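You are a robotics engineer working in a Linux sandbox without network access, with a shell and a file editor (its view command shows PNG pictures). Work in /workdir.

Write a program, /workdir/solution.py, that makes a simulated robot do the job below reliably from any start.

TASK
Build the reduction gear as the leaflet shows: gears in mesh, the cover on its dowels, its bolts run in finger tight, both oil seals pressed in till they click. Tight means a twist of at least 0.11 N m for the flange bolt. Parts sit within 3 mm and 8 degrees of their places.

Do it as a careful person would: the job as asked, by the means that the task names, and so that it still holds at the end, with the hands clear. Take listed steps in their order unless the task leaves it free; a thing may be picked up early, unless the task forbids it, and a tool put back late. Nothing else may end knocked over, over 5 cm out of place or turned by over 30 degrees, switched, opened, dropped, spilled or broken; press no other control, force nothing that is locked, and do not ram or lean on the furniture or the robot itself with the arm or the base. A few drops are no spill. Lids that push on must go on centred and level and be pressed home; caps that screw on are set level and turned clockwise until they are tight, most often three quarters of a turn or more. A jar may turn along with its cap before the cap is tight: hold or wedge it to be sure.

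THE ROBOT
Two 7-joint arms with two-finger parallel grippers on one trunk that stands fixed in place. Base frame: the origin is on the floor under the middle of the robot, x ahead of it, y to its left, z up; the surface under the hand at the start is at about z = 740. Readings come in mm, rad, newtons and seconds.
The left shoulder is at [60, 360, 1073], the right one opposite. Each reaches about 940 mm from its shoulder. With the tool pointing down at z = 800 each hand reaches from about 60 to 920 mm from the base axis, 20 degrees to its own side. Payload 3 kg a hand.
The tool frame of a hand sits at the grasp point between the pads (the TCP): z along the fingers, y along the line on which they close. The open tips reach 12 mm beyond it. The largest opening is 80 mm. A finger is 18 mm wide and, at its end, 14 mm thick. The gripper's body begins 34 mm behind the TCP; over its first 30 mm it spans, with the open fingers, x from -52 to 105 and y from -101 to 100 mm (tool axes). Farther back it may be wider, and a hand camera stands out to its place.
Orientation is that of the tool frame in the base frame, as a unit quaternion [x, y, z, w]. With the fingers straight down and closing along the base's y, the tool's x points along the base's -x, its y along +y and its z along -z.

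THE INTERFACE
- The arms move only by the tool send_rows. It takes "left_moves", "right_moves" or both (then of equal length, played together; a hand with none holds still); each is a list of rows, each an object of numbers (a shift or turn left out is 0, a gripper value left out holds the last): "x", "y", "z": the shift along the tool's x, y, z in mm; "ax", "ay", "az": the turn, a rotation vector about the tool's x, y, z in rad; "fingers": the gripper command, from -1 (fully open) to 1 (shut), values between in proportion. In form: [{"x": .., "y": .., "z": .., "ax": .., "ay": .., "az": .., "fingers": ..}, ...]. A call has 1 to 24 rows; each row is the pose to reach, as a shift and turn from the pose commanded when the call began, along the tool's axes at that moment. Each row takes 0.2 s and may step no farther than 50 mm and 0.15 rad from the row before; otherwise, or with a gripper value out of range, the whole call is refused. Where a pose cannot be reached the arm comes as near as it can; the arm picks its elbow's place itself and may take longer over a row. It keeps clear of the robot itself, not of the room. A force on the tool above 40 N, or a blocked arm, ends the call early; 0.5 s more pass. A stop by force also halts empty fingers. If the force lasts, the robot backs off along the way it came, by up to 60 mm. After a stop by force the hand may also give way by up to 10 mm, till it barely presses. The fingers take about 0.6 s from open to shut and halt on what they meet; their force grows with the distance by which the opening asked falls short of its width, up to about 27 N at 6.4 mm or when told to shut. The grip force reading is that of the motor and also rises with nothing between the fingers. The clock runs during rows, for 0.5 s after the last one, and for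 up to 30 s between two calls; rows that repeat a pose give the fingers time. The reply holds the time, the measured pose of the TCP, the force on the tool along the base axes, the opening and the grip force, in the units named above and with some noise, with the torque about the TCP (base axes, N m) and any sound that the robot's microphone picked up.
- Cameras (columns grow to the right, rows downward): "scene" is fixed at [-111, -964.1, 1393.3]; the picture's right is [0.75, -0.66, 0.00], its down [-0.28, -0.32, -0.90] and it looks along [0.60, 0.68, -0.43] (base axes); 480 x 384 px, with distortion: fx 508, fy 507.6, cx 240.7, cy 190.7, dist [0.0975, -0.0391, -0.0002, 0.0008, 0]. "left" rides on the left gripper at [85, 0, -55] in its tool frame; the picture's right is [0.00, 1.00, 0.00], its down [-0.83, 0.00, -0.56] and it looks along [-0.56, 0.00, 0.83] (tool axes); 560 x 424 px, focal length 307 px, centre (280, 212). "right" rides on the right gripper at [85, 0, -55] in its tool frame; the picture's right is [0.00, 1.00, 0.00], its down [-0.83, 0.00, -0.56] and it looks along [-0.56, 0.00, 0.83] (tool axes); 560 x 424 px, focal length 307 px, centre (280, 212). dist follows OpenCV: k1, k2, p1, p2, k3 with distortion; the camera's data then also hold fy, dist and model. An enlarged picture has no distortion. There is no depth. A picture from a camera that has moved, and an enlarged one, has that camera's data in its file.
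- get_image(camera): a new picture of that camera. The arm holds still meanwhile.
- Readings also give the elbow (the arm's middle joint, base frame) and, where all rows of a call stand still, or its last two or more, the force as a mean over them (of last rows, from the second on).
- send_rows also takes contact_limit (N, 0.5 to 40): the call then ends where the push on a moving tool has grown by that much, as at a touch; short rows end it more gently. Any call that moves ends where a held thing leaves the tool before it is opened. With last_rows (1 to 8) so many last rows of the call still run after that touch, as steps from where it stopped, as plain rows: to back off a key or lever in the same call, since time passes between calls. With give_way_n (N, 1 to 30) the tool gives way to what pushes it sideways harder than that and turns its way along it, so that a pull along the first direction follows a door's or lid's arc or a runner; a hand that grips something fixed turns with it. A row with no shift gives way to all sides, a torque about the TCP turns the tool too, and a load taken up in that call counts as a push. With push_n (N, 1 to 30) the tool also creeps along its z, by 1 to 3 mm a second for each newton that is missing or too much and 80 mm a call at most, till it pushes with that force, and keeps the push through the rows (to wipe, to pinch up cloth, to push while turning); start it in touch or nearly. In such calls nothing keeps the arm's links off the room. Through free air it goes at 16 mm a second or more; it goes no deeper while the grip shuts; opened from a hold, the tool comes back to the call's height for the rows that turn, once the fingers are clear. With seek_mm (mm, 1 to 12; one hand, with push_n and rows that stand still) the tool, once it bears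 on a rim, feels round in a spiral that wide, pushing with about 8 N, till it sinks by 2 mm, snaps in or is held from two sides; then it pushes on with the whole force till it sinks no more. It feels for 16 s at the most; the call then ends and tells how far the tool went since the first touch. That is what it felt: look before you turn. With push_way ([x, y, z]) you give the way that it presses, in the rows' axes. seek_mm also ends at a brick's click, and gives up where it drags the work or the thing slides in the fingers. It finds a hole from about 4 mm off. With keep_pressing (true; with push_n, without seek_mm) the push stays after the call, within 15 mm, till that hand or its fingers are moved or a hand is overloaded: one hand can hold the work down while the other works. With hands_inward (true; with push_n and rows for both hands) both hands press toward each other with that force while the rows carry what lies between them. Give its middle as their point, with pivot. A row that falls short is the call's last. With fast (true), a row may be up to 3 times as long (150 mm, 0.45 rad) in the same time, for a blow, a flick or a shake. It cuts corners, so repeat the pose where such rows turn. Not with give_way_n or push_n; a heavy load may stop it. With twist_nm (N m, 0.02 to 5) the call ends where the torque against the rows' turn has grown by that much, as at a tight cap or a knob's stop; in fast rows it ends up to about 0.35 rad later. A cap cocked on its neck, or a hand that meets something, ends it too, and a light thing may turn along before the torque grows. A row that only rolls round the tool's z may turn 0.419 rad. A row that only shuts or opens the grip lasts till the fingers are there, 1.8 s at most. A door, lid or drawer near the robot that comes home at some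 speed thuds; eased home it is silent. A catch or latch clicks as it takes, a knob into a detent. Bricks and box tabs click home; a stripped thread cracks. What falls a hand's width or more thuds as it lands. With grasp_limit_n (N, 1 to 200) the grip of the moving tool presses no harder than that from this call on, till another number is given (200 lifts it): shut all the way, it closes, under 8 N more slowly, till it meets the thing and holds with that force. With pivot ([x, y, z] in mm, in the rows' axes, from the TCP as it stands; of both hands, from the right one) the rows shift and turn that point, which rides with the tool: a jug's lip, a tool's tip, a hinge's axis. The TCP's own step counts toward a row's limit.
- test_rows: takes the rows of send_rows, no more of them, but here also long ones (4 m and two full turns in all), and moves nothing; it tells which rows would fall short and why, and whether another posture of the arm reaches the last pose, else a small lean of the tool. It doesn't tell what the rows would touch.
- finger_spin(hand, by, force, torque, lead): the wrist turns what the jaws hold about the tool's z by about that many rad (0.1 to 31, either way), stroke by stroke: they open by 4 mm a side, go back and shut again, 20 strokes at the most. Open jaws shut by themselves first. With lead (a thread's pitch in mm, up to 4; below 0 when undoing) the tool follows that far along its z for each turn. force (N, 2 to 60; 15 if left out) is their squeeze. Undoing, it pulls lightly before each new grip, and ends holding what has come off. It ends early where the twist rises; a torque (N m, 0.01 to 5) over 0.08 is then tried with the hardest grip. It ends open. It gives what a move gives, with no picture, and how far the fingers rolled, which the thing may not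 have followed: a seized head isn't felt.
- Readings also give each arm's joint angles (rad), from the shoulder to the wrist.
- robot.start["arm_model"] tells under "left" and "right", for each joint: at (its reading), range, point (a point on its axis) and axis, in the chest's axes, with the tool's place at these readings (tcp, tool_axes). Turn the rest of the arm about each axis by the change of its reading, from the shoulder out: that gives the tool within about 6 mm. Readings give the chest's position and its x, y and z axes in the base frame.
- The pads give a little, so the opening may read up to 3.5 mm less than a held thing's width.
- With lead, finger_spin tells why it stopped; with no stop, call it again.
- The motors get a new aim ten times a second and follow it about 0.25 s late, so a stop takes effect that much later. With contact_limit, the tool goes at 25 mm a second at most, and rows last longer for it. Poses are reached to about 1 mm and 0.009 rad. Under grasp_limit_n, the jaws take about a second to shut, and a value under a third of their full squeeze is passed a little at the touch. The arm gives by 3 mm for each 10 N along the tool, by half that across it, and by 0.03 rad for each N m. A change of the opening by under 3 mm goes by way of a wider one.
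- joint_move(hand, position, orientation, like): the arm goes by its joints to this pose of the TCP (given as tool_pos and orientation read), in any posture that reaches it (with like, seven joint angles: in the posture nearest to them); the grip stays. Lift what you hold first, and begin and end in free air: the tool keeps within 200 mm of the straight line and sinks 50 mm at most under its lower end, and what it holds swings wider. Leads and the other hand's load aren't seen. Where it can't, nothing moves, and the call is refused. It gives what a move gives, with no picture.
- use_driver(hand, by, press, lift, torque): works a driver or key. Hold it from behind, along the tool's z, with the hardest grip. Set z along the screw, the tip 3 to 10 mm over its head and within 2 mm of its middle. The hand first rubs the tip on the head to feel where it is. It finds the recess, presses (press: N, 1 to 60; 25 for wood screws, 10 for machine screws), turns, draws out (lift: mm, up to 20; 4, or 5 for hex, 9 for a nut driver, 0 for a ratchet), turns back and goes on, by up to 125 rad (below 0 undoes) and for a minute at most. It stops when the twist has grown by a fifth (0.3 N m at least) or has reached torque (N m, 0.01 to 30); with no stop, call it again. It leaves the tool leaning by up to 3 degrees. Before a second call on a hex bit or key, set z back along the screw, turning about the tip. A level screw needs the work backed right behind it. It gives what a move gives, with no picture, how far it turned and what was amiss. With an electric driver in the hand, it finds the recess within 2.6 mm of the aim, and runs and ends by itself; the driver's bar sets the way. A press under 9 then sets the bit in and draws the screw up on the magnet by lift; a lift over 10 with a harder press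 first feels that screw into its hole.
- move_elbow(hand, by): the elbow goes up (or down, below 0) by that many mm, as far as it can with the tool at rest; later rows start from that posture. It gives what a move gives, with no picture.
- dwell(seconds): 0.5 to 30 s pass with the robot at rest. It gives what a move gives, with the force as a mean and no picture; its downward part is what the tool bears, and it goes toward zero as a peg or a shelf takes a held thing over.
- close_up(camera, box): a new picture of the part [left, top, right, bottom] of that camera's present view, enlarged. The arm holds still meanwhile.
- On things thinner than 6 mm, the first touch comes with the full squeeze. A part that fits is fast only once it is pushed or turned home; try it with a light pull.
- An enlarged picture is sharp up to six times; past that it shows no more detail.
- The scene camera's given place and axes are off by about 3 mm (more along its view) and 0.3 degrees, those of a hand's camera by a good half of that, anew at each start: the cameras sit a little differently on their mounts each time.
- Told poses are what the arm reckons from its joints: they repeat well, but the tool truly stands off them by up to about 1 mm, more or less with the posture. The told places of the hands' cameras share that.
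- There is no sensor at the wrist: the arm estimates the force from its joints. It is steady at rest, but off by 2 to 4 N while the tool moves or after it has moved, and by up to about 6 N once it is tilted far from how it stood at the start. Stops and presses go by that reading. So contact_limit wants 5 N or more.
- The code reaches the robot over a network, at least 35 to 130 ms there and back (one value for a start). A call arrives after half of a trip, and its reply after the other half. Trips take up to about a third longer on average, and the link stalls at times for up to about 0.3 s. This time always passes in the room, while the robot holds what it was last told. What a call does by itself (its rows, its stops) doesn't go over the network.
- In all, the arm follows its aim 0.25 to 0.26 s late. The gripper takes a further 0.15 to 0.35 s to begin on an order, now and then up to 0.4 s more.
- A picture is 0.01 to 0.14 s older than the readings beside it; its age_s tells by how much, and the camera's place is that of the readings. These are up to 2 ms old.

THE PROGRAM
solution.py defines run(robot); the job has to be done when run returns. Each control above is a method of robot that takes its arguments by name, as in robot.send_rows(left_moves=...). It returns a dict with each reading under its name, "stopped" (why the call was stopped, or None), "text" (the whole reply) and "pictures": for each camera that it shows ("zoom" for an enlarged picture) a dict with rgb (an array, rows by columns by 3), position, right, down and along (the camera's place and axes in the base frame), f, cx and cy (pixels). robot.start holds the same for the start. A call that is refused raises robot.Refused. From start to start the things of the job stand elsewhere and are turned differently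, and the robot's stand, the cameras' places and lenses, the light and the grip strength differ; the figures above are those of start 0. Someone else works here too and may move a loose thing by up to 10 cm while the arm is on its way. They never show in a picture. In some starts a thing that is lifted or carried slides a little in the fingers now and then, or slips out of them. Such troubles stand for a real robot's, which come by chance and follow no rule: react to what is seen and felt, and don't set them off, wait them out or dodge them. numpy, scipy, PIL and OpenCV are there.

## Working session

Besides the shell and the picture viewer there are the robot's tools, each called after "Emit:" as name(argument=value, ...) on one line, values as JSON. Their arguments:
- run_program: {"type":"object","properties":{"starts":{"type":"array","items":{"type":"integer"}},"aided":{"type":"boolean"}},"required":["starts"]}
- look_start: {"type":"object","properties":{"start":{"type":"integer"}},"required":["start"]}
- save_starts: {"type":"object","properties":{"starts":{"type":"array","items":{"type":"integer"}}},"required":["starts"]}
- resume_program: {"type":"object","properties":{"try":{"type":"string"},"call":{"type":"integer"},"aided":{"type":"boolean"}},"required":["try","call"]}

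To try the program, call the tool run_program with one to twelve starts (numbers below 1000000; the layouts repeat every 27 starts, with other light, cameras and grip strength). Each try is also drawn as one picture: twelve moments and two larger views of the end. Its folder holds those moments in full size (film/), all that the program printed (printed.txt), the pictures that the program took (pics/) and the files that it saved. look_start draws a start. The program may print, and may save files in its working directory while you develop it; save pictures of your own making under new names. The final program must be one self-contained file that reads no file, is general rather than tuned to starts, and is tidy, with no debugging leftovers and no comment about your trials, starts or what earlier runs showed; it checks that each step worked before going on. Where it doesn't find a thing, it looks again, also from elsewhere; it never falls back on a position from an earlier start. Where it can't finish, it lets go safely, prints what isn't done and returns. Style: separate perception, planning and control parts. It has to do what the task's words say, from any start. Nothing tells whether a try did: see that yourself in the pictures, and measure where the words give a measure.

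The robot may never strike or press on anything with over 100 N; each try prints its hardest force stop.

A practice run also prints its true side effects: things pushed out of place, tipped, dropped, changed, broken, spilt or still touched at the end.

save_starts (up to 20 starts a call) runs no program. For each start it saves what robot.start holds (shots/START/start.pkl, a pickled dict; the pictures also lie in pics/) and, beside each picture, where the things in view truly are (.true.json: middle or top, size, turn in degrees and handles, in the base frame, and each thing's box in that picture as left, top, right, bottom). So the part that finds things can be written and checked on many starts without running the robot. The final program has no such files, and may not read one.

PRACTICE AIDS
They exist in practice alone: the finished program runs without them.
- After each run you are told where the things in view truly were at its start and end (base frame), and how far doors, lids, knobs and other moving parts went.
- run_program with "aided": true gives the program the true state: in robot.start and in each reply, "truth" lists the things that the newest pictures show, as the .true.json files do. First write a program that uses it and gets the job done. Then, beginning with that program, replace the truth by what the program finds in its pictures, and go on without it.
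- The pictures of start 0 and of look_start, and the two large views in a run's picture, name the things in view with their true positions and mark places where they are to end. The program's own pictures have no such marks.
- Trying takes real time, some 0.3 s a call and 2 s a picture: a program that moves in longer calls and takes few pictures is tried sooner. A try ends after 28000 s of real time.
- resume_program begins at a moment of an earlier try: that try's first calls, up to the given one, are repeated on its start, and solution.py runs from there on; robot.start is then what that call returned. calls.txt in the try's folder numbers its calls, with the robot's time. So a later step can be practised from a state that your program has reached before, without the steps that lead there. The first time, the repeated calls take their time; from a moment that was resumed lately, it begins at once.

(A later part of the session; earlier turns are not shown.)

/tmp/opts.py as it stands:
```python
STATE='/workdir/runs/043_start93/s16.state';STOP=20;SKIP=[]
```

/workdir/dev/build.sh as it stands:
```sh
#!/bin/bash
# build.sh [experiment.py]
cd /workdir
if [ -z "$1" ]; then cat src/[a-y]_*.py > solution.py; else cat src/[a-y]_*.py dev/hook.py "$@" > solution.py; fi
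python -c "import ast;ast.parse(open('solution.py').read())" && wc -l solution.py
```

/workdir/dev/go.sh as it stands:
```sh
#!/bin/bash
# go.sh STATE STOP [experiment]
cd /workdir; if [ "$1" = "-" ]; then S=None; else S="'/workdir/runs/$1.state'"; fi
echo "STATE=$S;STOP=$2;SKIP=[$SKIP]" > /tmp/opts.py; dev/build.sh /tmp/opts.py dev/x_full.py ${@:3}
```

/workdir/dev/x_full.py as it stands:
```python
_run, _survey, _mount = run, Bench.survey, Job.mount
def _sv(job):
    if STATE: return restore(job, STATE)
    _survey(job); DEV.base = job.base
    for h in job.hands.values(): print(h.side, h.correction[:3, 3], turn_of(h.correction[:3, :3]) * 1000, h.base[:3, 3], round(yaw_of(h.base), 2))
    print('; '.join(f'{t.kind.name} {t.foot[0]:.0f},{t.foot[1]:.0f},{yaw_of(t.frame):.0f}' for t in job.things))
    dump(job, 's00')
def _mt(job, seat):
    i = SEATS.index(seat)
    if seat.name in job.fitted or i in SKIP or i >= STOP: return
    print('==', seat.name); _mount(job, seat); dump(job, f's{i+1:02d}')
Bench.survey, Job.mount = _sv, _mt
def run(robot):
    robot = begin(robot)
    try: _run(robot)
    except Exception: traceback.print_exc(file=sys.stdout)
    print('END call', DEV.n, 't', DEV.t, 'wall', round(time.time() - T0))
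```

```bash
cd /workdir; sed -n 85,125p src/f_plan.py; sed -n 270,620p src/f_plan.py
```

```text
def hand_points(gap):
    """Points on the outside of the hand and its wrist, in the tool's frame."""
    fingers = [box_skin(*box, 3.5) for box in finger_boxes(gap)]
    wrist = [ring_edge((0, 0), WRIST_RADIUS, -back)[::12, :3] for back in range(110, 260, 12)]
    return np.vstack(fingers + [box_skin(*box, 6.0) for box in BODY_BOXES] + wrist)


@dataclass(eq=False)
class Thing:
    """A part or a piece of furniture, where it is believed to be. A stray one is not known to
    stand where it was laid out: it may rest on anything, at any tilt. An upturned gear has the frame
    of an upright one with the same teeth. misses holds the poses of the tool in which it could not be taken."""
    kind: object
    frame: np.ndarray
    rack: object = None
    stray: bool = False
    upturned: bool = False
    misses: list = field(default_factory=list)

    @property
    def foot(self):
        return self.frame[:3, 3]

    @property
    def middle(self):
        return apply(self.frame, self.kind.middle)

    def room(self):
        """The blocks that it takes up, and their frame."""
        if not lies(self.frame):
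            return self.kind.blocks, self.frame
        run, rise = np.hypot(*self.frame[:2, 2]), self.frame[2, 2]
        blocks = [Block((run * (high - low) / 2, wide * radius), 0,
                        tall * radius + max(rise * low, rise * high), (run * (low + high) / 2, 0))
                  for radius, low, high in self.kind.sections for wide, tall in ((1.0, 0.5), (0.6, 1.0))]
        return blocks, upright(self.foot, heading(self.frame[:3, 2]))

    def doubt(self, tool):
        """The cost of trying again much as in a miss."""
        return sum(60 * np.exp(-np.sum((turn_of(step[:3, :3]) / 0.4) ** 2 + (step[:3, 3] / 4) ** 2))
                   for step in (inverse(miss) @ tool for miss in self.misses))
    """The height of the face on which the fingertips can press."""
    return shape.solids[0].bounds[1, 2] if shape is GEAR else shape.height


def side_grip(lean, at, width, sink, **options):
    """A grip across a lying part, at that distance from its foot, with the lowest corner of the
    fingertips below its axis by sink."""
    side, slant = np.sign(lean), abs(abs(lean) - 90)
    along = at - 4 * side * np.sin(np.radians(slant))
    return Grip(lean, along - tip_reach(lean), side * (tip_reach(slant) - sink), width, **options)


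@dataclass
class Move:
    """A way to bring a part to the pose target: the arm, the grip and the tool's pose to pick it.
    A detour ends on the table. A shove has no grip, and starts with the shut fingers at pick:
    beside the part, or on top of it if it is a drag."""
    strain: float
    part: Thing
    sign: float
    grip: Grip
    pick: np.ndarray
    target: np.ndarray
    detour: bool = False
    drag: bool = False


def ways_to_pick(scene, parts, grip, sign, limit):
    """Each way to take one of the parts with that grip: its strain, the part, the azimuth and the tool's pose."""
    ways = []
    for part in parts:
        for azimuth in grip.azimuths(part.frame):
            tool = grip.tool(part.frame, azimuth)
            ways.append((scene.strain(tool, grip.opening, sign) + part.doubt(tool), part, azimuth, tool))
    return [way for way in ways if way[0] < limit]


def plan_move(things, parts, foot, yaws, grips, signs, limit):
    """The least awkward way to stand one of the parts at foot, or None. yaws holds the yaws that
    it may have there and the cost of each, or is None where any will do; limit is for the pick."""
    here, circle, best = Scene(things), span(180, 4), None
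    for (rank, grip), sign in product(enumerate(grips), signs):
        if best is not None and best.strain < 3 * rank + 4:
            break
        picks = ways_to_pick(here, parts, grip, sign, limit)
        end = upright(foot + grip.early * UP, 0 if yaws is None else yaws[0][0])
        there = Scene([thing for thing in things if [thing] != parts] + [Thing(parts[0].kind, end)])
        strains = [min(there.strain(grip.tool(end, azimuth), grip.loose + 2, sign), 1e4) for azimuth in circle if picks]
        for strain, part, azimuth, tool in picks:
            free = yaws is None or lies(part.frame)
            places, costs = (circle, 0.0) if free else (wrap(azimuth + yaws[0] - yaw_of(part.frame)), yaws[1])
            totals = strain + np.interp(places, circle, strains) + costs + 3 * rank
            if totals.min() < (200 if best is None else best.strain):
                target = grip.tool(end, places[totals.argmin()]) @ inverse(tool) @ part.frame
                best = Move(totals.min(), part, sign, grip, tool, target)
    return best


def free_stops(things, part, twists):
    """Poses in which the part could rest on the table, well clear of all else; the nearest first."""
    scene, shape = Scene(without(things, part)), part.kind
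    places = [np.array([x, y, TABLE]) for x in range(610, 836, 45) for y in range(-405, 406, 45)]
    for place, twist in product(sorted(places, key=lambda place: apart(place, part.foot)), twists):
        stop = shape.resting(place, upright(place, twist) @ part.frame)
        if scene.clearance(apply(stop, shape.skin), 24, table=False) == 24:
            yield stop


def plan_detour(things, part, grips, serves, signs):
    """A move of the part to a place on the table, or None; serves tells whether it is of use there."""
    others, here = without(things, part), Scene(things)
    picks = [(strain + cost, sign, grip, tool) for (cost, grip), sign in product(grips, signs)
             for strain, _, _, tool in ways_to_pick(here, [part], grip, sign, 120)]
    picks = sorted(picks, key=lambda pick: pick[0])[:20]
    twists = sorted(span(180, 20)[1:] if lies(part.frame) else span(50, 25), key=abs)
    for stop in islice(free_stops(things, part, twists), len(picks) and 30 * len(twists)):
        there, change = Scene(others + [Thing(part.kind, stop)]), stop @ inverse(part.frame)
        moves = [Move(strain + there.strain(change @ tool, grip.loose + 2, sign), part, sign, grip, tool, stop, True)
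                 for strain, sign, grip, tool in picks if strain < picks[0][0] + 20]
        best = min(moves, key=lambda move: move.strain)
        if best.strain < picks[0][0] + 50 and serves(others, Thing(part.kind, stop, upturned=part.upturned)):
            return best
    return None


def turnover_tools(gear, pick):
    """For an upturned gear that is picked at that pose, the poses of the tool that stand it on its
    rim, take it anew and lower, and tip it nearly onto its foot."""
    half = face_height(GEAR) / 2
    core, regrip = apply(gear.frame, half * UP), shifted(pick, -5 * UP)

    def tipped(tool, angle, slant):
        rise = GEAR.radius * np.sin(np.radians(slant)) + half * np.cos(np.radians(slant))
        return shifted(turned(tool, turn(-np.radians(angle) * pick[:3, 1]), core), (TABLE + rise - core[2]) * UP)

    return tipped(pick, 90, 90), tipped(regrip, 0, 90), tipped(regrip, 80, 10)


def plan_turnover(things, gear, grip, signs, limit):
    """A way to turn an upturned gear over where it lies, or None."""
    if tilt_of(gear.frame) > 3 or gear.foot[2] > TABLE + 2 * HUB_HEIGHT:
        return None
    here, around = Scene(things), Scene(without(things, gear))
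    moves = [Move(max(strain, *(around.strain(tool, grip.opening, sign) for tool in turnover_tools(gear, pick))),
                  gear, sign, grip, pick, gear.frame)
             for sign in signs for strain, _, _, pick in ways_to_pick(here, [gear], grip, sign, limit)]
    return min((move for move in moves if move.strain < limit), key=lambda move: move.strain, default=None)


def plan_shove(things, part, grips, signs):
    """A level push that gets the part to where one of the grips has room, or else nearer, or None.
    A ring that stands on its rim is pushed so high that it tips over."""
    shape, others = part.kind, without(things, part)
    here, around, own = Scene(things), Scene(others), Scene([part])
    skin = apply(part.frame, shape.skin)
    core = part.middle + 0.9 * (skin[::3] - part.middle)
    floor = part.middle[2] if lies(part.frame) and not shape.slim else skin[:, 2].min()
    rises = [rise for rise in (2, 5, 9, 15) if floor + rise < skin[:, 2].max() - 3]
    room = min(around.clearance(core, 2, table=False), 2) - 0.5

    def starts(angle, sign):
        for quarter, lean, aside, rise in product(range(4), (5, 20, 35), (0, -7, 7), rises):
            tips = Grip(lean, floor + rise - part.middle[2], 12 * np.sin(np.radians(lean)), 0)
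            tool = tips.tool(pose(part.middle + aside * level(angle + 90)), angle + 90 * quarter)
            while (gap := own.clearance(apply(tool, hand_points(0)), 4, table=False)) < 3.9:
                tool = shifted(tool, -max(4 - gap, 1) * level(angle))
            yield here.strain(tool, 0, sign) + part.doubt(tool) + abs(aside) + rise, sign, tool

    def serves(moved):
        there = Scene(others + [moved])
        return any(ways_to_pick(there, [moved], grip, sign, 50)
                   for cost, grip in grips if cost < 10 for sign in (LEFT, RIGHT))

    fallback = None
    for length, angle in product((16, 32, 48, 64), heading(part.frame[:3, 2]) + np.arange(0, 360, 30)):
        steps = [share * length * level(angle) for share in (0.25, 0.5, 0.75, 1)]
        moved = Thing(shape, shifted(part.frame, steps[-1]))
        if moved.middle[0] < 570 or any(around.clearance(core + step, 2, table=False) < room for step in steps):
            continue
        useful = serves(moved)
        if useful or (moved.middle[0] < max(part.middle[0], 850) and (fallback is None or length <= 32)):
            ways = [start for sign in signs for start in starts(angle, sign) if start[0] < 90]
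            ways.sort(key=lambda start: start[0])
            moves = (Move(strain, part, sign, None, tool, moved.frame) for strain, sign, tool in ways
                     if all(around.strain(shifted(tool, step + 4 * level(angle)), 0, sign) < 90 for step in steps))
            move = next(moves, None)
            if move and useful:
                return move
            fallback = move or fallback
    return fallback


def plan_drag(things, part, signs):
    """A pull with the fingertips on a ring that stands too far off to be gripped, or None."""
    shape, around, moves = part.kind, Scene(without(things, part)), []
    if lies(part.frame) or shape not in RINGS:
        return None
    for sign, lean, share in product(signs, range(30, 56, 5), (0, 0.3, 0.55, 0.8)):
        away = bearing_from_shoulder(part.foot, sign)
        tool = fingertips(lean, face_height(shape), 0, share * shape.radius).tool(part.frame, away)
        if not EASY_REACH - 40 < stretch(tool, sign) < FULL_REACH:
            continue
        for length, veer in product((45, 30, 18), (0, 35, -35)):
            pull = -length * level(away + veer)
            if around.clearance(apply(part.frame, shape.skin) + pull, 3, table=False) == 3:
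                strain = max(around.strain(shifted(tool, by), 0, sign) for by in (0, pull))
                strain += part.doubt(tool) + 30 * share + abs(veer) / 5 + 45 - length
                moves.append(Move(strain, part, sign, None, tool, shifted(part.frame, pull), drag=True))
    return min((move for move in moves if move.strain < 150), key=lambda move: move.strain, default=None)


def mesh_error(mate, shape, foot, yaws):
    """How far, in degrees of a tooth's pitch of 360, a wheel at foot is out of mesh with its mate."""
    toward = heading(mate.foot - foot)
    return wrap(TEETH[shape] * (toward - yaws) + TEETH[mate.kind] * (toward + 180 - yaw_of(mate.frame)) - 180)


def plan_stance(things, feet, grips, gap, sweep=(0.0,)):
    """The least awkward arm, grip and azimuth for work on a fitted part, or None. The hand must
    have room with the part's foot at each of the feet, and turned by each angle of the sweep."""
    scene, circle, best, least = Scene(things), span(180, 5)[1:], None, np.inf
    for (rank, grip), sign in product(enumerate(grips), (LEFT, RIGHT)):
        strains = np.max([[scene.strain(grip.tool(pose(foot), azimuth), gap, sign) for azimuth in circle]
                          for foot in feet], axis=0)
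        worst = np.max([np.roll(strains, -round(angle / 5)) for angle in sweep], axis=0) + 3 * rank
        if worst.min() < least:
            best, least = (sign, grip, circle[worst.argmin()]), worst.min()
    return best


# ======================================================================================
# Planning: the leaflet
# ======================================================================================

@dataclass
class Seat:
    """A part's place in the gear, and how it gets there. The heights are those of the part's foot
    over the base's face: where it comes to rest, where the hand lets go, and where it first meets
    its seat. guide names the fitted part that leads it there, and mate the one whose teeth it meets."""
    name: str
    shape: Shape
    at: tuple
    home: float
    release: float
    entry: float
    guide: str = None
    mate: str = None


FLOOR = -POCKET_DEPTH
LONG_TOP, SHORT_TOP = FLOOR + OUTPUT_SHAFT.height, FLOOR + SHORT_PINION.height
BOLT_TIGHT, BOLT_PITCH = -6.0, 1.25
SEATS = [
    *[Seat(f"lower {axis} bearing", BEARING, AXES[axis], FLOOR, -3, 0) for axis in ("middle", "output", "input")],
    *[Seat(f"{hole} dowel", DOWEL, at, -14, -10, 0) for hole, at in DOWEL_HOLES.items()],
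    Seat("middle shaft", SHORT_PINION, AXES["middle"], FLOOR, -4, 5, "lower middle bearing"),
    Seat("output shaft", OUTPUT_SHAFT, AXES["output"], FLOOR, -4, 5, "lower output bearing"),
    Seat("lower gear", GEAR, AXES["output"], 7.5, 14.5, LONG_TOP, "output shaft", "middle shaft"),
    Seat("upper gear", GEAR, AXES["middle"], 22.5, 25.5, SHORT_TOP, "middle shaft"),
    Seat("sleeve", SLEEVE, AXES["output"], 22.5, 37.5, LONG_TOP, "output shaft"),
    Seat("input shaft", LONG_PINION, AXES["input"], FLOOR, -4, 7, "lower input bearing", "upper gear"),
    Seat("upper middle bearing", BEARING, AXES["middle"], 37.5, 41.5, SHORT_TOP, "middle shaft"),
    *[Seat(f"upper {axis} bearing", BEARING, AXES[axis], 37.5, 47.5, LONG_TOP, f"{axis} shaft")
      for axis in ("output", "input")],
    Seat("cover", COVER, AXES["middle"], 0, 1, LONG_TOP),
    *[Seat(f"{hole} bolt", BOLT, at, 0, 0.5, 52, "cover") for hole, at in BOLT_HOLES.items()],
    *[Seat(f"{axis} seal", SEAL, AXES[axis], 56.5, 61.5, LONG_TOP, f"{axis} shaft") for axis in ("output", "input")],
]
NEEDED = Counter(seat.shape for seat in SEATS)

GRIPS = {
    BEARING: [Grip(lean, 4, 0, 32) for lean in (15, 22)],
    DOWEL: [Grip(lean, 14, -2, 8) for lean in (18, 26)],
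    SHORT_PINION: [Grip(lean, 41, -2, 12) for lean in (16, 24)],
    OUTPUT_SHAFT: [Grip(lean, 62, 0, 12) for lean in (16, 24)],
    LONG_PINION: [Grip(lean, 62, 0, 12) for lean in (16, 24)],
    GEAR: [Grip(lean, 2, ahead, 55.3, 90 + 180 / GEAR_TEETH, 360 / GEAR_TEETH)
           for lean, ahead in ((22, 0), (32, 4), (38, 5), (44, 5))],
    SLEEVE: [Grip(lean, height, 0, 17.8) for lean, height in ((20, 4), (30, 4), (20, 7), (28, 7))],
    COVER: [Grip(lean, height, 0, 28) for lean, height in ((20, 57), (26, 57), (20, 60), (26, 62))],
    BOLT: [Grip(lean, 61.5, 0, 13, 90, 60) for lean in (10, 20, 28, 5)],
    SEAL: [Grip(lean, 4, 0, 26) for lean in (15, 25)],
}
TURNING_GRIP = replace(GRIPS[GEAR][0], lean=55, height=1, ahead=7, spare=16)
# For a lying part: where along it the fingers may take it, with its width there.
SIDE_HOLDS = {
    DOWEL: ((14, 8), (21, 8), (7, 8)),
    SHORT_PINION: ((48.5, 12), (18.5, 27.6)),
    OUTPUT_SHAFT: ((36, 12), (55, 12), (76, 12)),
    LONG_PINION: ((54, 12), (76, 12), (16, 16.2)),
    SLEEVE: ((7.5, 17.8),),
    BOLT: ((42, 7.4), (26, 7.4), (10, 7.4), (61, 17.2)),
}
# Grips so aslant from the side of a lying part's head that the hand can tip it upright.
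RAISING_GRIPS = {
    DOWEL: [side_grip(-40, 21, 8, 4.2, early=5)],
    SHORT_PINION: [side_grip(-51, 48.5, 12, 4.5, spare=13)],
    OUTPUT_SHAFT: [side_grip(-42, 74, 12, 5)],
    LONG_PINION: [side_grip(-47, 74, 12, 5.5)],
    SLEEVE: [side_grip(-40, 7.5, 17.8, 7, early=10)],
    BOLT: [side_grip(-40, 43, 7.4, 6, spare=19, slack=15, early=36)],
}


def grips_across(shape):
    """Grips across a lying part, each with a cost."""
    styles = [(0, {}), (8, dict(spare=5)), (11, dict(spare=7, roll=22)),
              *[(16, dict(spare=18, roll=11, skew=skew)) for skew in (-28, 28)]]
    return [(3 + 2 * rank + cost + extra, side_grip(lean, at, width, sink, **style))
            for rank, (at, width) in enumerate(SIDE_HOLDS.get(shape, ())) for sink, cost in ((4, 0), (1.5, 18))
            for lean in (-86, 94, -76, 104, -65, 115, -52, 128) for extra, style in styles]


def grips_on_ends(shape):
    """Grips on the two ends of a lying part that is short enough, each with a cost."""
    if not shape.slim or shape.height + 9 > OPEN:
        return []
    return [(cost + abs(ahead) + 2 * (9 - spare),
             EndGrip(lean, -sink, ahead + 9 * np.sin(np.radians(lean)), shape.height, spare=spare))
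            for (sink, cost), lean, ahead, spare in product(((3.5, 0), (1, 14)), (5, 20, 35), (0, 6, -6), (9, 5))]


def grips_to_shift(part):
    """The grips that will do to put the part elsewhere on the table, each with a cost."""
    if lies(part.frame):
        return grips_across(part.kind) + grips_on_ends(part.kind)
    plain = GRIPS[part.kind]
    others = [replace(plain[0], lean=lean, height=plain[0].height + rise, spare=spare)
              for rise, spare, lean in product((0, 2), (9, 5), (5, 20, 35, 50, -15))]
    return [(rank / 2, grip) for rank, grip in enumerate(plain + others)]


def seat_yaws(seat, base, fitted):
    """The yaws that the part may have in its seat, with the cost of each; None if any will do."""
    if seat.shape is COVER:
        return np.array([yaw_of(base)]), np.zeros(1)
    if seat.shape is not GEAR and seat.mate is None:
        return None
    yaws = np.arange(0, 360, 0.25)
    costs = np.zeros(len(yaws))
    if seat.shape is GEAR:
        guide = fitted[seat.guide]
        costs += (wrap(yaws - yaw_of(guide.frame) - HEX_CORNER[guide.kind], 60) / 0.8) ** 2
    if seat.mate is not None:
        costs += (mesh_error(fitted[seat.mate], seat.shape, apply(base, (*seat.at, 0)), yaws) / 10) ** 2
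    return yaws[costs < 30], costs[costs < 30]


def plan_step(things, loose, parts, foot, yaws, signs=(LEFT, RIGHT)):
    """The next move toward having one of the parts at foot, or None: straight there if that can be
    done, else to a handier place first. Failing that, a loose thing in the way is put aside, or
    the part is dragged nearer or pushed into the open."""
    def direct(things, parts, signs=(LEFT, RIGHT), limit=None):
        if parts[0].upturned:
            return plan_turnover(things, parts[0], TURNING_GRIP, signs, min(limit or 22, 40))
        if lies(parts[0].frame):
            return plan_move(things, parts, foot, yaws, RAISING_GRIPS.get(parts[0].kind, ()), signs, limit or 22)
        return plan_move(things, parts, foot, yaws, GRIPS[parts[0].kind], signs, limit or 60)

    def handy(others, stop):
        return direct(others + [stop], [stop], limit=16) is not None

    def elsewhere(_, stop):
        return apart(stop.foot, parts[0].foot) > 40

    def out_of_the_way(others, stop):
        return min(apart(stop.foot, part.foot) for part in parts) > 200 and direct(others + [stop], parts) is not None

    move = direct(things, parts, signs)
    for part in parts:
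        move = move or plan_detour(things, part, grips_to_shift(part), handy, signs)
    move = move or direct(things, parts, signs, 120)
    if move is None and parts[0].stray:
        move = plan_detour(things, parts[0], grips_to_shift(parts[0]), elsewhere, signs)
    for other in loose:
        near = other not in parts and any(apart(other.foot, part.foot) < 200 for part in parts)
        if move is None and near and direct(without(things, other), parts):
            move = plan_detour(things, other, grips_to_shift(other), out_of_the_way, signs)
    return move or plan_drag(things, parts[0], signs) or plan_shove(things, parts[0], grips_to_shift(parts[0]), signs)
```

```bash
cd /workdir; sed -n 283,340p src/h_job.py; ls runs/035_start58/*.state runs/035_start61/*.state; ls runs | tail -15; dev/go.sh 035_start58/search0330 9
```

```text
        self.travel(hand, shifted(tool, way_out), grip.opening)
        part.misses.append(tool)
        if not (hand.reaches(shifted(tool, 4 * unit(way_out)), 1.5, 8) and hand.reaches(tool, 1.8, 8)):
            raise Trouble(f"the fingers met something beside the {part.kind.name}")
        held = inverse(hand.tool) @ part.frame
        hand.set_gap(0, SOFT_GRIP_N if part.kind is SEAL else FULL_GRIP_N)
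        if not -4.5 < hand.gap - grip.width < 2:
            part.stray = True
            raise Trouble(f"the fingers did not close on the {part.kind.name}")
        self.things.remove(part)
        hand.load = Load(part.kind, shifted(held, (0, -apply(held, grip.centre)[1], 0)), grip, hand.gap)
        hand.nudge((32 if part.rack else 12) * UP, step=12)

    def shove(self, hand, move):
        """Pushes or drags the part along with the shut fingers."""
        part, start, push = move.part, move.pick, move.target[:3, 3] - move.part.foot
        self.travel(hand, shifted(start, HOVER * UP), 0)
        part.misses.append(start)
        part.stray = True
        high = hand.lower(start, (5, -3 if move.drag else 0), limit=8)
        if move.drag:
            hand.push_down(DRAG_N, push)
            part.frame = move.target
        elif high < 2:
            hand.move(shifted(start, push + 4 * unit(push)), contact_limit=8, step=5)
            part.frame = shifted(part.frame, unit(push) * max(apart(hand.place, start[:3, 3]) - 4, 0))
            hand.nudge(-3 * unit(push))
        hand.nudge(HOVER * UP, step=12)

    def let_go(self, hand, least_rise=0.0):
        shape, grip = hand.load.shape, hand.load.grip
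        rise = shape.radius + 12 if lies(hand.tool @ hand.load.held) else shape.height - grip.height + 12
        hand.set_gap(grip.loose)
        hand.nudge(max(rise, least_rise) * UP, step=15)

    def set_down(self, hand, tool):
        """Leaves the held part on the table, with the tool at that pose."""
        shape = hand.load.shape
        self.travel(hand, shifted(tool, HOVER * UP))
        hand.lower(tool, (4, -0.5))
        frame = hand.tool @ hand.load.held
        place = np.array([*apply(frame, shape.middle)[:2], TABLE])
        self.things.append(Thing(shape, shape.resting(place, frame), stray=shape.slim or shape is GEAR))
        self.let_go(hand)

    def turn_over(self, hand, move):
        """Stands an upturned gear on its rim, takes it anew and lays it on its foot."""
        on_rim, regrip, on_foot = turnover_tools(move.part, move.pick)
        self.pick(hand, move)
        hand.load.held = hand.load.held @ pose(face_height(GEAR) * UP, turn((np.pi, 0, 0)))
        self.set_down(hand, on_rim)
        self.pick(hand, replace(move, part=self.things[-1], pick=regrip))
        self.set_down(hand, on_foot)

    def put_aside(self, hand):
        """Leaves the held part at the nearest place on the table that has room for the hand."""
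        load, scene = hand.load, Scene(self.things)
        stops = free_stops(self.things, Thing(load.shape, hand.tool @ load.held), (0, 30, -30))
runs/035_start58/s00.state
runs/035_start58/s01.state
runs/035_start58/s02.state
runs/035_start58/s03.state
runs/035_start58/s04.state
runs/035_start58/s05.state
runs/035_start58/s06.state
runs/035_start58/s07.state
runs/035_start58/s08.state
runs/035_start58/s09.state
runs/035_start58/s11.state
runs/035_start58/s15.state
runs/035_start58/s16.state
runs/035_start58/s17.state
runs/035_start58/s18.state
runs/035_start58/s19.state
runs/035_start58/s20.state
runs/035_start58/search0108.state
runs/035_start58/search0255.state
runs/035_start58/search0289.state
runs/035_start58/search0330.state
runs/035_start58/search0370.state
runs/035_start58/search0411.state
runs/035_start58/search0485.state
runs/035_start58/search0531.state
runs/035_start58/search0618.state
runs/035_start58/search0667.state
runs/035_start58/search0733.state
runs/035_start58/search0797.state
runs/035_start58/search0845.state
runs/035_start58/search0895.state
runs/035_start61/fail17.state
runs/035_start61/s00.state
runs/035_start61/s01.state
runs/035_start61/s02.state
runs/035_start61/s03.state
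runs/035_start61/s04.state
runs/035_start61/s05.state
runs/035_start61/s06.state
runs/035_start61/s07.state
runs/035_start61/s08.state
runs/035_start61/s09.state
runs/035_start61/s11.state
runs/035_start61/s15.state
runs/035_start61/s16.state
runs/035_start61/s17.state
runs/035_start61/s19.state
runs/035_start61/s20.state
runs/035_start61/search0115.state
runs/035_start61/search0251.state
runs/035_start61/search0298.state
runs/035_start61/search0338.state
runs/035_start61/search0378.state
runs/035_start61/search0450.state
runs/035_start61/search0497.state
runs/035_start61/search0535.state
runs/035_start61/search0589.state
runs/035_start61/search0640.state
runs/035_start61/search0706.state
runs/035_start61/search0745.state
runs/035_start61/search0795.state
043_start98
043_start99
044_start93
045_start111
045_start112
045_start113
045_start114
045_start115
045_start20
045_start21
045_start22
045_start23
045_start24
045_start25
045_start26
2619 solution.py
```

Emit:
resume_program(try="035_start58", call=330)

```text
start 58: the program ran to its end; ended at 729 s after 75 calls; force stops 0; side effects: none; picture: runs/046_start58/film.png
truly, at the start (base frame, mm): shaft bearing middle [632.0, 142.0, 745.0], turned -120.0 degrees; shaft bearing middle [615.0, 84.0, 745.0], turned -101.0 degrees; shaft bearing middle [640.0, 212.0, 745.0], turned -111.0 degrees; shaft bearing middle [707.0, 175.0, 745.0], turned -115.0 degrees; shaft bearing middle [618.0, 301.0, 745.0], turned -75.0 degrees; shaft bearing middle [699.0, 235.0, 745.0], turned -71.0 degrees; long pinion shaft middle [796.0, 303.0, 788.0], turned -73.0 degrees; short pinion shaft middle [832.0, 185.0, 771.0], turned -73.0 degrees; output shaft middle [814.0, 244.0, 788.0], turned -73.0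 degrees; large gear middle [669.0, 371.0, 747.0], turned -73.0 degrees; large gear middle [875.0, 444.0, 747.0], turned -82.0 degrees; spacer sleeve middle [873.0, -370.0, 747.0], turned -101.0 degrees; gear cover middle [844.0, -243.0, 776.0], turned -104.0 degrees; dowel pin middle [579.0, -129.0, 758.0], turned -76.0 degrees; dowel pin middle [589.0, -172.0, 758.0], turned -76.0 degrees; flange bolt middle [703.0, -266.0, 779.0], turned -96.0 degrees
truly, at the end (base frame, mm): shaft bearing middle [790.0, 38.0, 764.0], turned -56.0 degrees; shaft bearing middle [790.0, 0.0, 764.0], turned -101.0 degrees; shaft bearing middle [699.0, 235.0, 745.0], turned -71.0 degrees; long pinion shaft middle [796.0, 303.0, 788.0], turned -73.0 degrees; short pinion shaft middle [790.0, 0.0, 786.0], turned -116.0 degrees; output shaft middle [790.0, -39.0, 803.0], turned -91.0 degrees; large gear middle [790.0, -39.0, 779.0], turned -91.0 degrees; large gear middle [790.0, 0.0, 794.0], turned 64.0 degrees; spacer sleeve middle [873.0, -370.0, 747.0], turned -101.0 degrees; gear cover middle [844.0, -243.0, 776.0], turned -104.0 degrees; dowel pin middle [790.0, 72.0, 764.0], turned -24.0 degrees; dowel pin middle [746.0, -20.0, 764.0], turned -79.0 degrees; flange bolt middle [703.0, -266.0, 779.0], turned -96.0 degrees; flange bolt middle [698.0, -314.0, 779.0], turned -96.0 degrees; flange bolt middle [693.0, -362.0, 779.0], turned -96.0 degrees; oil seal middle [590.0, -265.0, 745.0], turned -92.0 degrees
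```

```bash
cd /workdir; cat runs/046_start58/log.txt | cut -c1-220
```

```text
== upper gear
  search0340 left guesses 2 2 s [907. 252. 748.] | [907. 248. 748.]
     middle [908.   251.74 750.28] axis [-0.  0.  1.]
  v0344_0 stray gear 0.52 [118.42 251.54 -21.16] yaw 2.2 tilt [-0.1  0.1]
  v0344_1 refine hub of the gear 0.01 [118.52 251.52 -21.16] yaw 2.2 tilt [-0.09  0.09]
  v0344_2 refine gear 0.51 [118.38 251.61 -20.96] yaw 2.2 tilt [-0.  0.]
     middle [907.91 251.7  750.14] axis [-0.    0.01  1.  ]
  v0348_3 stray gear 0.51 [118.33 251.47 -21.31] yaw 99.2 tilt [-0.13  0.33]
  v0348_4 refine hub of the gear 0.01 [118.34 251.46 -21.32] yaw 99.2 tilt [-0.13  0.33]
  v0348_5 refine gear 0.50 [118.27 251.6  -20.97] yaw 99.1 tilt [-0.  0.]
  plan left gear strain 25.2 lean 32 pick -12 place 38 DETOUR to [700. 360. 740.]
  350 lower err [ 0.15 -0.04  0.81] F [-0.3  0.6  1. ] j [ 0.18  1.27 -0.07  1.02  0.29  0.3  -3.42] bend 17
  351 lower err [ 0.25 -0.34 -0.09] F [0.5 0.6 1.3] j [ 0.18  1.29 -0.07  1.01  0.28  0.3  -3.42] bend 17
  352 gap 0 -> 54.7 gf 37.5 F [0.3 0.6 1.2]
  356 lower err [ 0.3  -0.17  3.28] F [0.1 0.4 1.9] j [ 0.72  0.92 -0.6   2.05  0.42 -0.03 -2.51] bend 22
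  357 gap 59.3 -> 58.9 gf 0.0 F [-0.1  0.4  1.9]
     middle [700.32 359.56 750.46] axis [0. 0. 1.]
  v0362_6 stray gear 0.56 [-89.72 359.67 -20.91] yaw 10.5 tilt [0.16 0.  ]
  v0362_7 refine hub of the gear 0.01 [-89.82 359.65 -20.88] yaw 10.5 tilt [ 0.14 -0.  ]
  v0362_8 refine gear 0.56 [-89.68 359.68 -20.87] yaw 10.6 tilt [0. 0.]
  plan left gear strain 5.6 lean 55 pick 66 place 66 
  364 lower err [-0.49  0.31 -0.37] F [ 0.3 -0.2  0.9] j [ 1.14  1.31 -1.    1.93  0.04  0.37 -1.41] bend 54
  365 lower err [-0.29  0.31  0.33] F [-0.2 -0.1  1.4] j [ 1.13  1.32 -0.99  1.93  0.04  0.36 -1.41] bend 54
  366 gap 0 -> 54.7 gf 36.9 F [-0.6 -0.1  1.1]
  370 lower err [ 0.08 -0.14  0.59] F [ 0.3 -0.6  1. ] j [-0.04  0.91 -0.13  1.47  0.66  1.22 -2.51] bend 67
  371 gap 59.3 -> 58.9 gf 0.1 F [ 0.6 -0.7  1.1]
  plan left gear strain 5.6 lean 55 pick 66 place 52 
  374 lower err [0.11 0.41 0.03] F [-0.6 -0.2  1.4] j [ 1.13  1.26 -1.    1.95 -0.05  0.38 -1.37] bend 54
  375 lower err [0.21 0.21 0.23] F [-0.1  0.1  1.5] j [ 1.12  1.26 -0.99  1.94 -0.05  0.38 -1.37] bend 54
  376 gap 0 -> 54.9 gf 37.1 F [-0.3  0.1  1.5]
  380 lower err [-0.16  0.6  -0.38] F [0.9 0.8 0.9] j [ 0.04  0.87 -0.15  1.58  0.6   1.01 -2.47] bend 55
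  381 gap 59.3 -> 58.9 gf 0.0 F [1.1 0.6 0.3]
     middle [698.97 357.44 747.11] axis [0. 0. 1.]
  v0386_9 stray gear 0.77 [-91.06 357.55 -24.26] yaw 162.5 tilt [0.12 0.03]
  v0386_10 refine hub of the gear 0.89 [-91.05 357.55 -24.5 ] yaw 162.5 tilt [-0.22 -0.26]
  v0386_11 refine gear 0.76 [-90.95 357.62 -23.93] yaw 162.5 tilt [0. 0.]
  plan left gear strain 25.5 lean 22 pick 52 place -47 
  388 lower err [ 0.51 -0.62 -0.06] F [-1.1  0.4  0.4]
  389 lower err [ 0.21  0.48 -0.16] F [-1.   0.1  0.5]
  390 gap 0 -> 54.9 gf 37.3 F [-1.2  0.3  0.1]
  v0393_12 held gear 0.78 moved [-0.12  0.19 -0.33] turned [ 0.04 -0.    0.14] gap 54.9
  v0394_13 refine short pinion shaft 0.57 [-0.08  0.46 -4.34] yaw -11.5 tilt [-0.01  0.03]
  398 lower err [ 0.06  0.17 -0.51] F [0.3 0.3 0.2]
  399 gap 59.3 -> 58.9 gf 0.1 F [0.5 0.4 1.1]
  v0401_14 seated gear 0.82 [ 0.04  0.5  23.22] yaw -116.4 tilt [ 0.07 -0.04]
STATE s09 call 404 t 725.7 wall 398
Not done: lower middle bearing, lower output bearing, lower input bearing, left dowel, near dowel, middle shaft, output shaft, lower gear, sleeve, input shaft, upper middle bearing, upper output bearing, upper input bear
END call 405 t 728.9 wall 401
```

View /workdir/runs/046_start58/film.png

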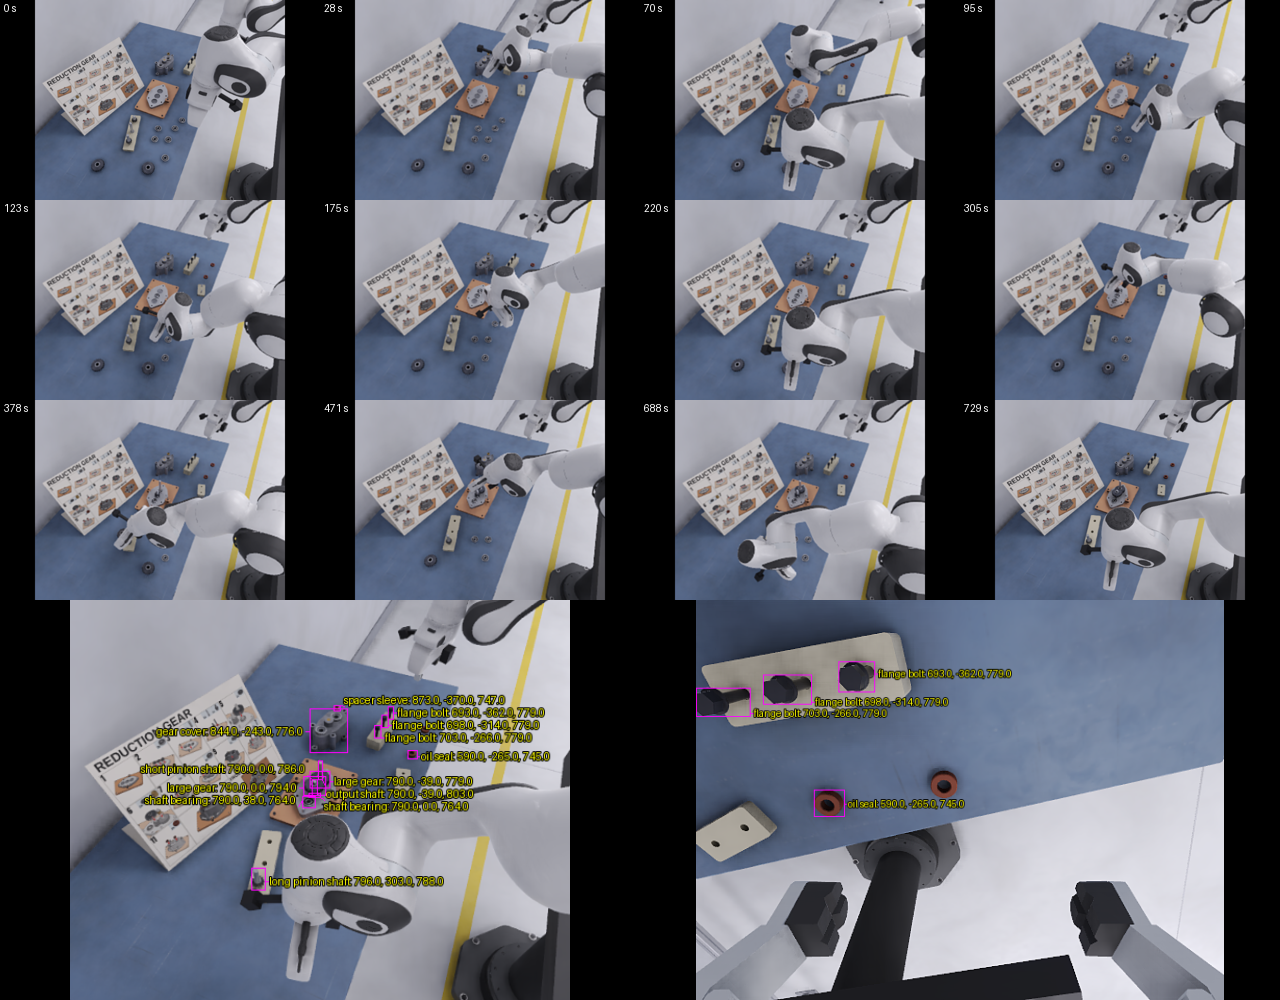

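```bash
cd /workdir; dev/go.sh 035_start61/search0298 9
```

```text
2619 solution.py
```

Emit:
resume_program(try="035_start61", call=298)

```text
start 61: the program ran to its end; ended at 666 s after 75 calls; force stops 0; side effects: none; picture: runs/047_start61/film.png
truly, at the start (base frame, mm): shaft bearing middle [582.0, 28.0, 745.0], turned -121.0 degrees; shaft bearing middle [666.0, 120.0, 745.0], turned -123.0 degrees; shaft bearing middle [671.0, 186.0, 745.0], turned -119.0 degrees; shaft bearing middle [604.0, 120.0, 745.0], turned -128.0 degrees; shaft bearing middle [673.0, 342.0, 745.0], turned -100.0 degrees; shaft bearing middle [603.0, 293.0, 745.0], turned -59.0 degrees; long pinion shaft middle [883.0, 289.0, 788.0], turned -118.0 degrees; short pinion shaft middle [824.0, 180.0, 771.0], turned -118.0 degrees; output shaft middle [853.0, 235.0, 788.0], turned -118.0 degrees; large gear middle [688.0, 437.0, 747.0], turned -82.0 degrees; large gear middle [845.0, 421.0, 747.0], turned -111.0 degrees; spacer sleeve middle [691.0, -304.0, 747.0], turned -83.0 degrees; gear cover middle [888.0, -251.0, 776.0], turned -95.0 degrees; dowel pin middle [694.0, -157.0, 758.0], turned -100.0 degrees; dowel pin middle [686.0, -200.0, 758.0], turned -100.0 degrees; flange bolt middle [782.0, -241.0, 779.0], turned -101.0 degrees
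truly, at the end (base frame, mm): shaft bearing middle [790.0, 38.0, 764.0], turned -29.0 degrees; shaft bearing middle [673.0, 342.0, 745.0], turned -100.0 degrees; shaft bearing middle [603.0, 293.0, 745.0], turned -59.0 degrees; long pinion shaft middle [883.0, 289.0, 788.0], turned -118.0 degrees; short pinion shaft middle [790.0, 0.0, 786.0], turned -135.0 degrees; output shaft middle [790.0, -38.0, 803.0], turned -138.0 degrees; large gear middle [790.0, -38.0, 779.0], turned 42.0 degrees; large gear middle [790.0, 0.0, 794.0], turned -15.0 degrees; spacer sleeve middle [691.0, -304.0, 747.0], turned -83.0 degrees; gear cover middle [888.0, -251.0, 776.0], turned -95.0 degrees; dowel pin middle [790.0, 71.0, 764.0], turned -63.0 degrees; dowel pin middle [746.0, -20.0, 764.0], turned -101.0 degrees; flange bolt middle [782.0, -241.0, 779.0], turned -101.0 degrees; flange bolt middle [773.0, -288.0, 779.0], turned -101.0 degrees; flange bolt middle [763.0, -336.0, 779.0], turned -101.0 degrees; oil seal middle [603.0, -185.0, 745.0], turned -60.0 degrees
```

```bash
cd /workdir; cat runs/047_start61/log.txt | cut -c1-200
```

```text
== upper gear
  search0308 left guesses 4 1 s [831. 290. 748.] | [829. 284. 748.] | [817. 286. 748.] | [819. 286. 748.]
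     middle [832.1  287.63 756.49] axis [-0.28  0.15  0.95]
  v0312_0 stray gear 0.57 [ 44.81 286.19 -14.77] yaw 7.3 tilt [-15.96   8.65]
  v0312_1 refine hub of the gear 0.04 [ 44.6  286.15 -14.73] yaw 7.3 tilt [-15.97   8.65]
     middle [831.98 287.7  755.98] axis [-0.28  0.15  0.95]
  v0316_2 stray gear 0.56 [ 44.67 286.26 -15.28] yaw 74.4 tilt [-15.81   8.67]
  v0316_3 refine hub of the gear 0.03 [ 44.74 285.99 -15.28] yaw 74.4 tilt [-15.79   8.64]
  plan left gear strain 26.2 lean 22 pick -36 place -36 DETOUR to [745. 270. 740.]
  318 lower err [ 0.59 -0.16  0.62] F [ 0.1 -2.5  0.6] j [-0.55  1.24  0.68  1.5  -0.82  0.08 -3.42] bend 20
  319 lower err [-0.52 -0.26 -0.08] F [-0.4 -0.5  1.2] j [-0.56  1.26  0.69  1.49 -0.87  0.09 -3.39] bend 20
  320 gap 0 -> 54.9 gf 38.9 F [-0.2 -0.4  1.3]
  324 lower err [ 0.7  -0.16  3.62] F [-0.2 -0.8  2.6]
  325 gap 59.3 -> 58.8 gf 0.1 F [-0.4 -1.   2.7]
     middle [745.91 270.15 751.25] axis [ 0. -0.  1.]
  v0330_4 stray gear 0.55 [-43.5  269.84 -20.47] yaw -104.7 tilt [ 0.25 -0.04]
  v0330_5 refine hub of the gear 0.03 [-43.65 269.79 -20.36] yaw -104.7 tilt [ 0.24 -0.04]
  v0330_6 refine gear 0.51 [-43.58 269.67 -21.17] yaw -104.7 tilt [0. 0.]
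  plan left gear strain 1.3 lean 55 pick 48 place 48 
  332 lower err [ 0.12  0.29 -0.31] F [ 1.  -0.9  2. ] j [ 0.36  0.87 -0.11  1.7  -1.5   0.76 -0.73] bend 49
  333 lower err [0.22 0.19 0.29] F [ 1.5 -1.1  1.9] j [ 0.36  0.88 -0.11  1.7  -1.5   0.76 -0.72] bend 49
  334 gap 0 -> 54.9 gf 39.2 F [ 1.4 -1.   1.6]
  338 lower err [0.17 0.78 0.1 ] F [-0.6 -0.5  0.6] j [-0.33  1.28  0.63  0.96 -0.16  1.42 -2.23] bend 84
  339 gap 59.3 -> 59.9 gf 0.0 F [ 0.2 -0.9  0.1]
  plan left gear strain 1.3 lean 55 pick 48 place -77 
  342 lower err [ 0.32  0.09 -0.75] F [ 1.1 -0.4  1.4] j [ 0.36  0.84 -0.1   1.72 -1.5   0.77 -0.74] bend 48
  343 lower err [0.22 0.19 0.15] F [ 1.3 -1.1  2.5] j [ 0.36  0.85 -0.1   1.72 -1.5   0.77 -0.73] bend 48
  344 gap 0 -> 54.9 gf 38.8 F [ 1.1 -1.   2.1]
  348 lower err [ 0.1  -0.08 -0.47] F [ 0.   0.4 -1. ] j [-0.35  1.17  0.6   1.21 -0.25  1.17 -2.16] bend 68
  349 gap 59.3 -> 58.8 gf 0.0 F [-0.1  0.5  0.4]
     middle [743.49 267.71 748.2 ] axis [-0. -0.  1.]
  v0354_7 stray gear 0.77 [-45.89 267.41 -23.52] yaw 20.5 tilt [-0.03 -0.15]
  v0354_8 refine hub of the gear 0.87 [-45.87 267.4  -23.82] yaw 20.5 tilt [-0.37 -0.42]
  v0354_9 refine gear 0.73 [-46.04 267.24 -24.15] yaw 20.5 tilt [ 0. -0.]
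  plan left gear strain 24.8 lean 22 pick -7 place -42 
  356 lower err [ 0.51 -0.34 -0.36] F [-1.  -0.9  0.9]
  357 lower err [0.31 0.86 0.24] F [-0.5 -1.   0.5]
  358 gap 0 -> 54.9 gf 38.7 F [-0.5 -0.6  1.7]
  v0361_10 held gear 0.77 moved [-0.22 -0.23  0.03] turned [ 0.01 -0.02 -0.05] gap 54.9
  v0362_11 refine short pinion shaft 0.51 [-0.09  0.14 -4.49] yaw 149.9 tilt [-0.19  0.05]
  366 lower err [-0.76  0.62 -0.04] F [ 0.9 -1.9 -0.2]
  367 gap 59.3 -> 58.8 gf 0.1 F [-0.2 -1.6  2. ]
  v0369_12 seated gear 0.82 [-0.28  0.07 23.22] yaw -14.8 tilt [-0.02 -0.04]
STATE s09 call 372 t 663.2 wall 383
Not done: lower middle bearing, lower output bearing, lower input bearing, left dowel, near dowel, middle shaft, output shaft, lower gear, sleeve, input shaft, upper middle bearing, upper output beari
END call 373 t 666.4 wall 387
```

View /workdir/runs/047_start61/film.png

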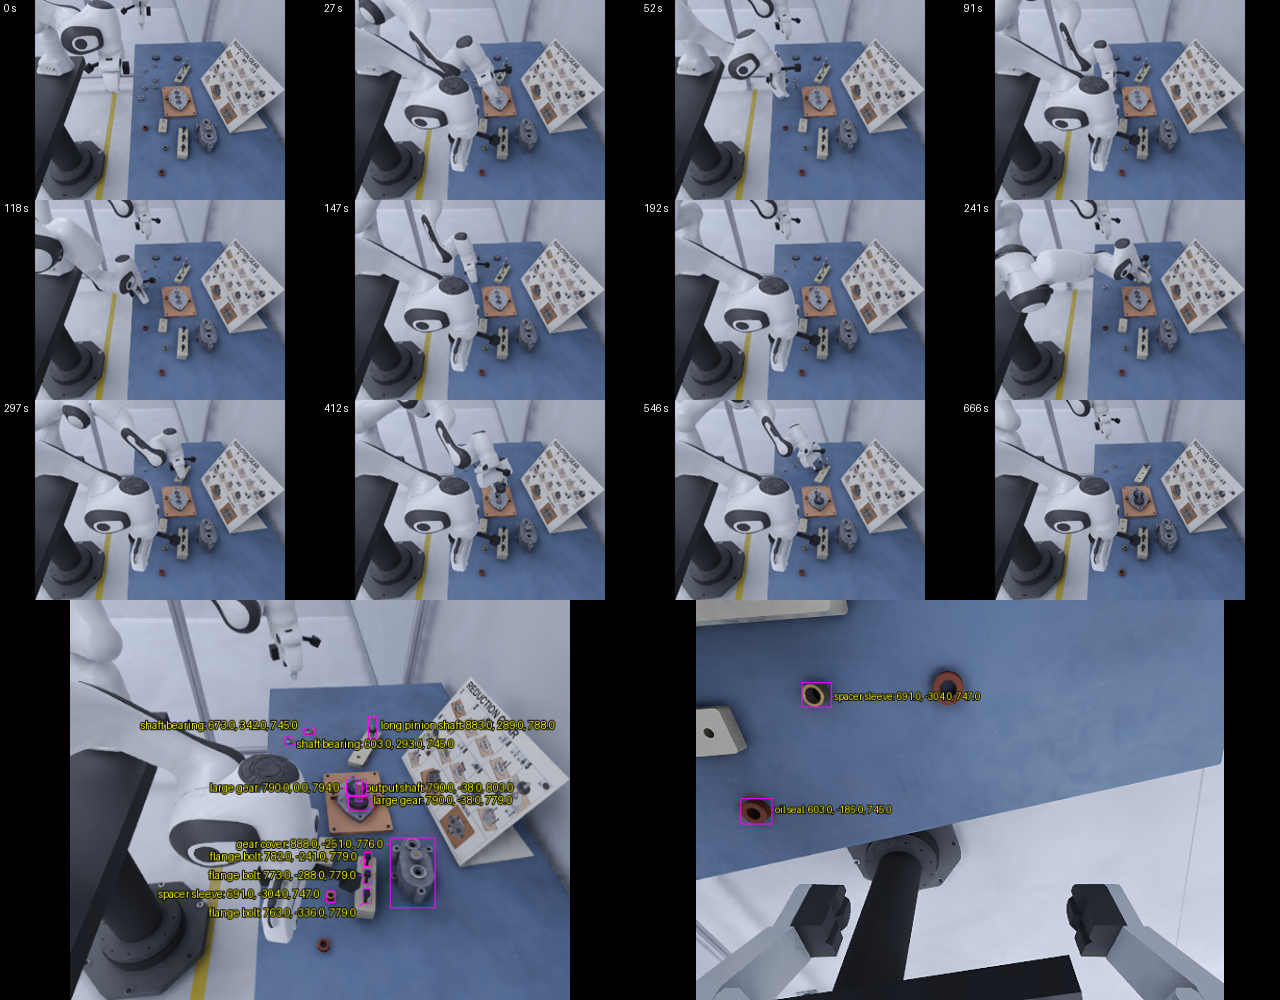

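```bash
cd /workdir; dev/build.sh; python dev/t_names.py; awk 'length>120{print FILENAME": "FNR}' solution.py; grep -n -i -E "open\(|pickle|truth|start ?[0-9]|trial[s]? |run [0-9]|TODO|debug" solution.py | head -20; python -m pyflakes solution.py 2>/dev/null | head; mkdir -p src_048; cp src/*.py src_048/; cp solution.py src_048/solution_clean.txt; sed -n 1,60p solution.py
```

```text
2459 solution.py
unused ['run']
unused local edges {'eye'}
unused local matches {'score'}
unused local azimuths {'frame'}
longest line 120 lines >120: 0
2231:        trials = [shifted(goal, 1.3 * level(angle)) for angle in (0, 180, 60, 240, 120, 300) if at_entry]
2234:            trials = twists + trials if depth < 15 else trials + twists
2235:        for trial in trials:
"""Builds the two-stage reduction gear of the leaflet with two arms.

The hand cameras find the base and the parts by fitting the edges of their shapes. Each part is then
looked at closely, picked, checked in the fingers, lowered into its seat by feel and seen to sit
there. A part that was moved or has slipped is searched for and taken from where it lies.

In order: geometry, the shapes of the parts, perception, planning, control, and the job that uses
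them. Lengths are in mm, forces in N, and angles in degrees unless a name says rad.
A pose is a 4x4 matrix; a part's own frame sits in the middle of its foot, with z up its axis.
"""
import re
from collections import Counter
from contextlib import suppress
from dataclasses import dataclass, field, replace
from functools import cached_property, lru_cache
from itertools import islice, product

import cv2
import numpy as np
from scipy.optimize import least_squares
from scipy.spatial.transform import Rotation

# ======================================================================================
# Geometry
# ======================================================================================

UP = np.array([0.0, 0.0, 1.0])


def pose(position=(0, 0, 0), rotation=None):
    result = np.eye(4)
    result[:3, 3] = position
    if rotation is not None:
        result[:3, :3] = rotation
    return result


def turn(vector_rad):
    return Rotation.from_rotvec(vector_rad).as_matrix()


def turn_of(rotation):
    return Rotation.from_matrix(rotation).as_rotvec()


def about_z(angle):
    return turn(UP * np.radians(angle))


def upright(position, yaw=0.0):
    return pose(position, about_z(yaw))


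def inverse(frame):
    return pose(-frame[:3, :3].T @ frame[:3, 3], frame[:3, :3].T)


def apply(frame, points):
    return np.asarray(points, float) @ frame[:3, :3].T + frame[:3, 3]
```

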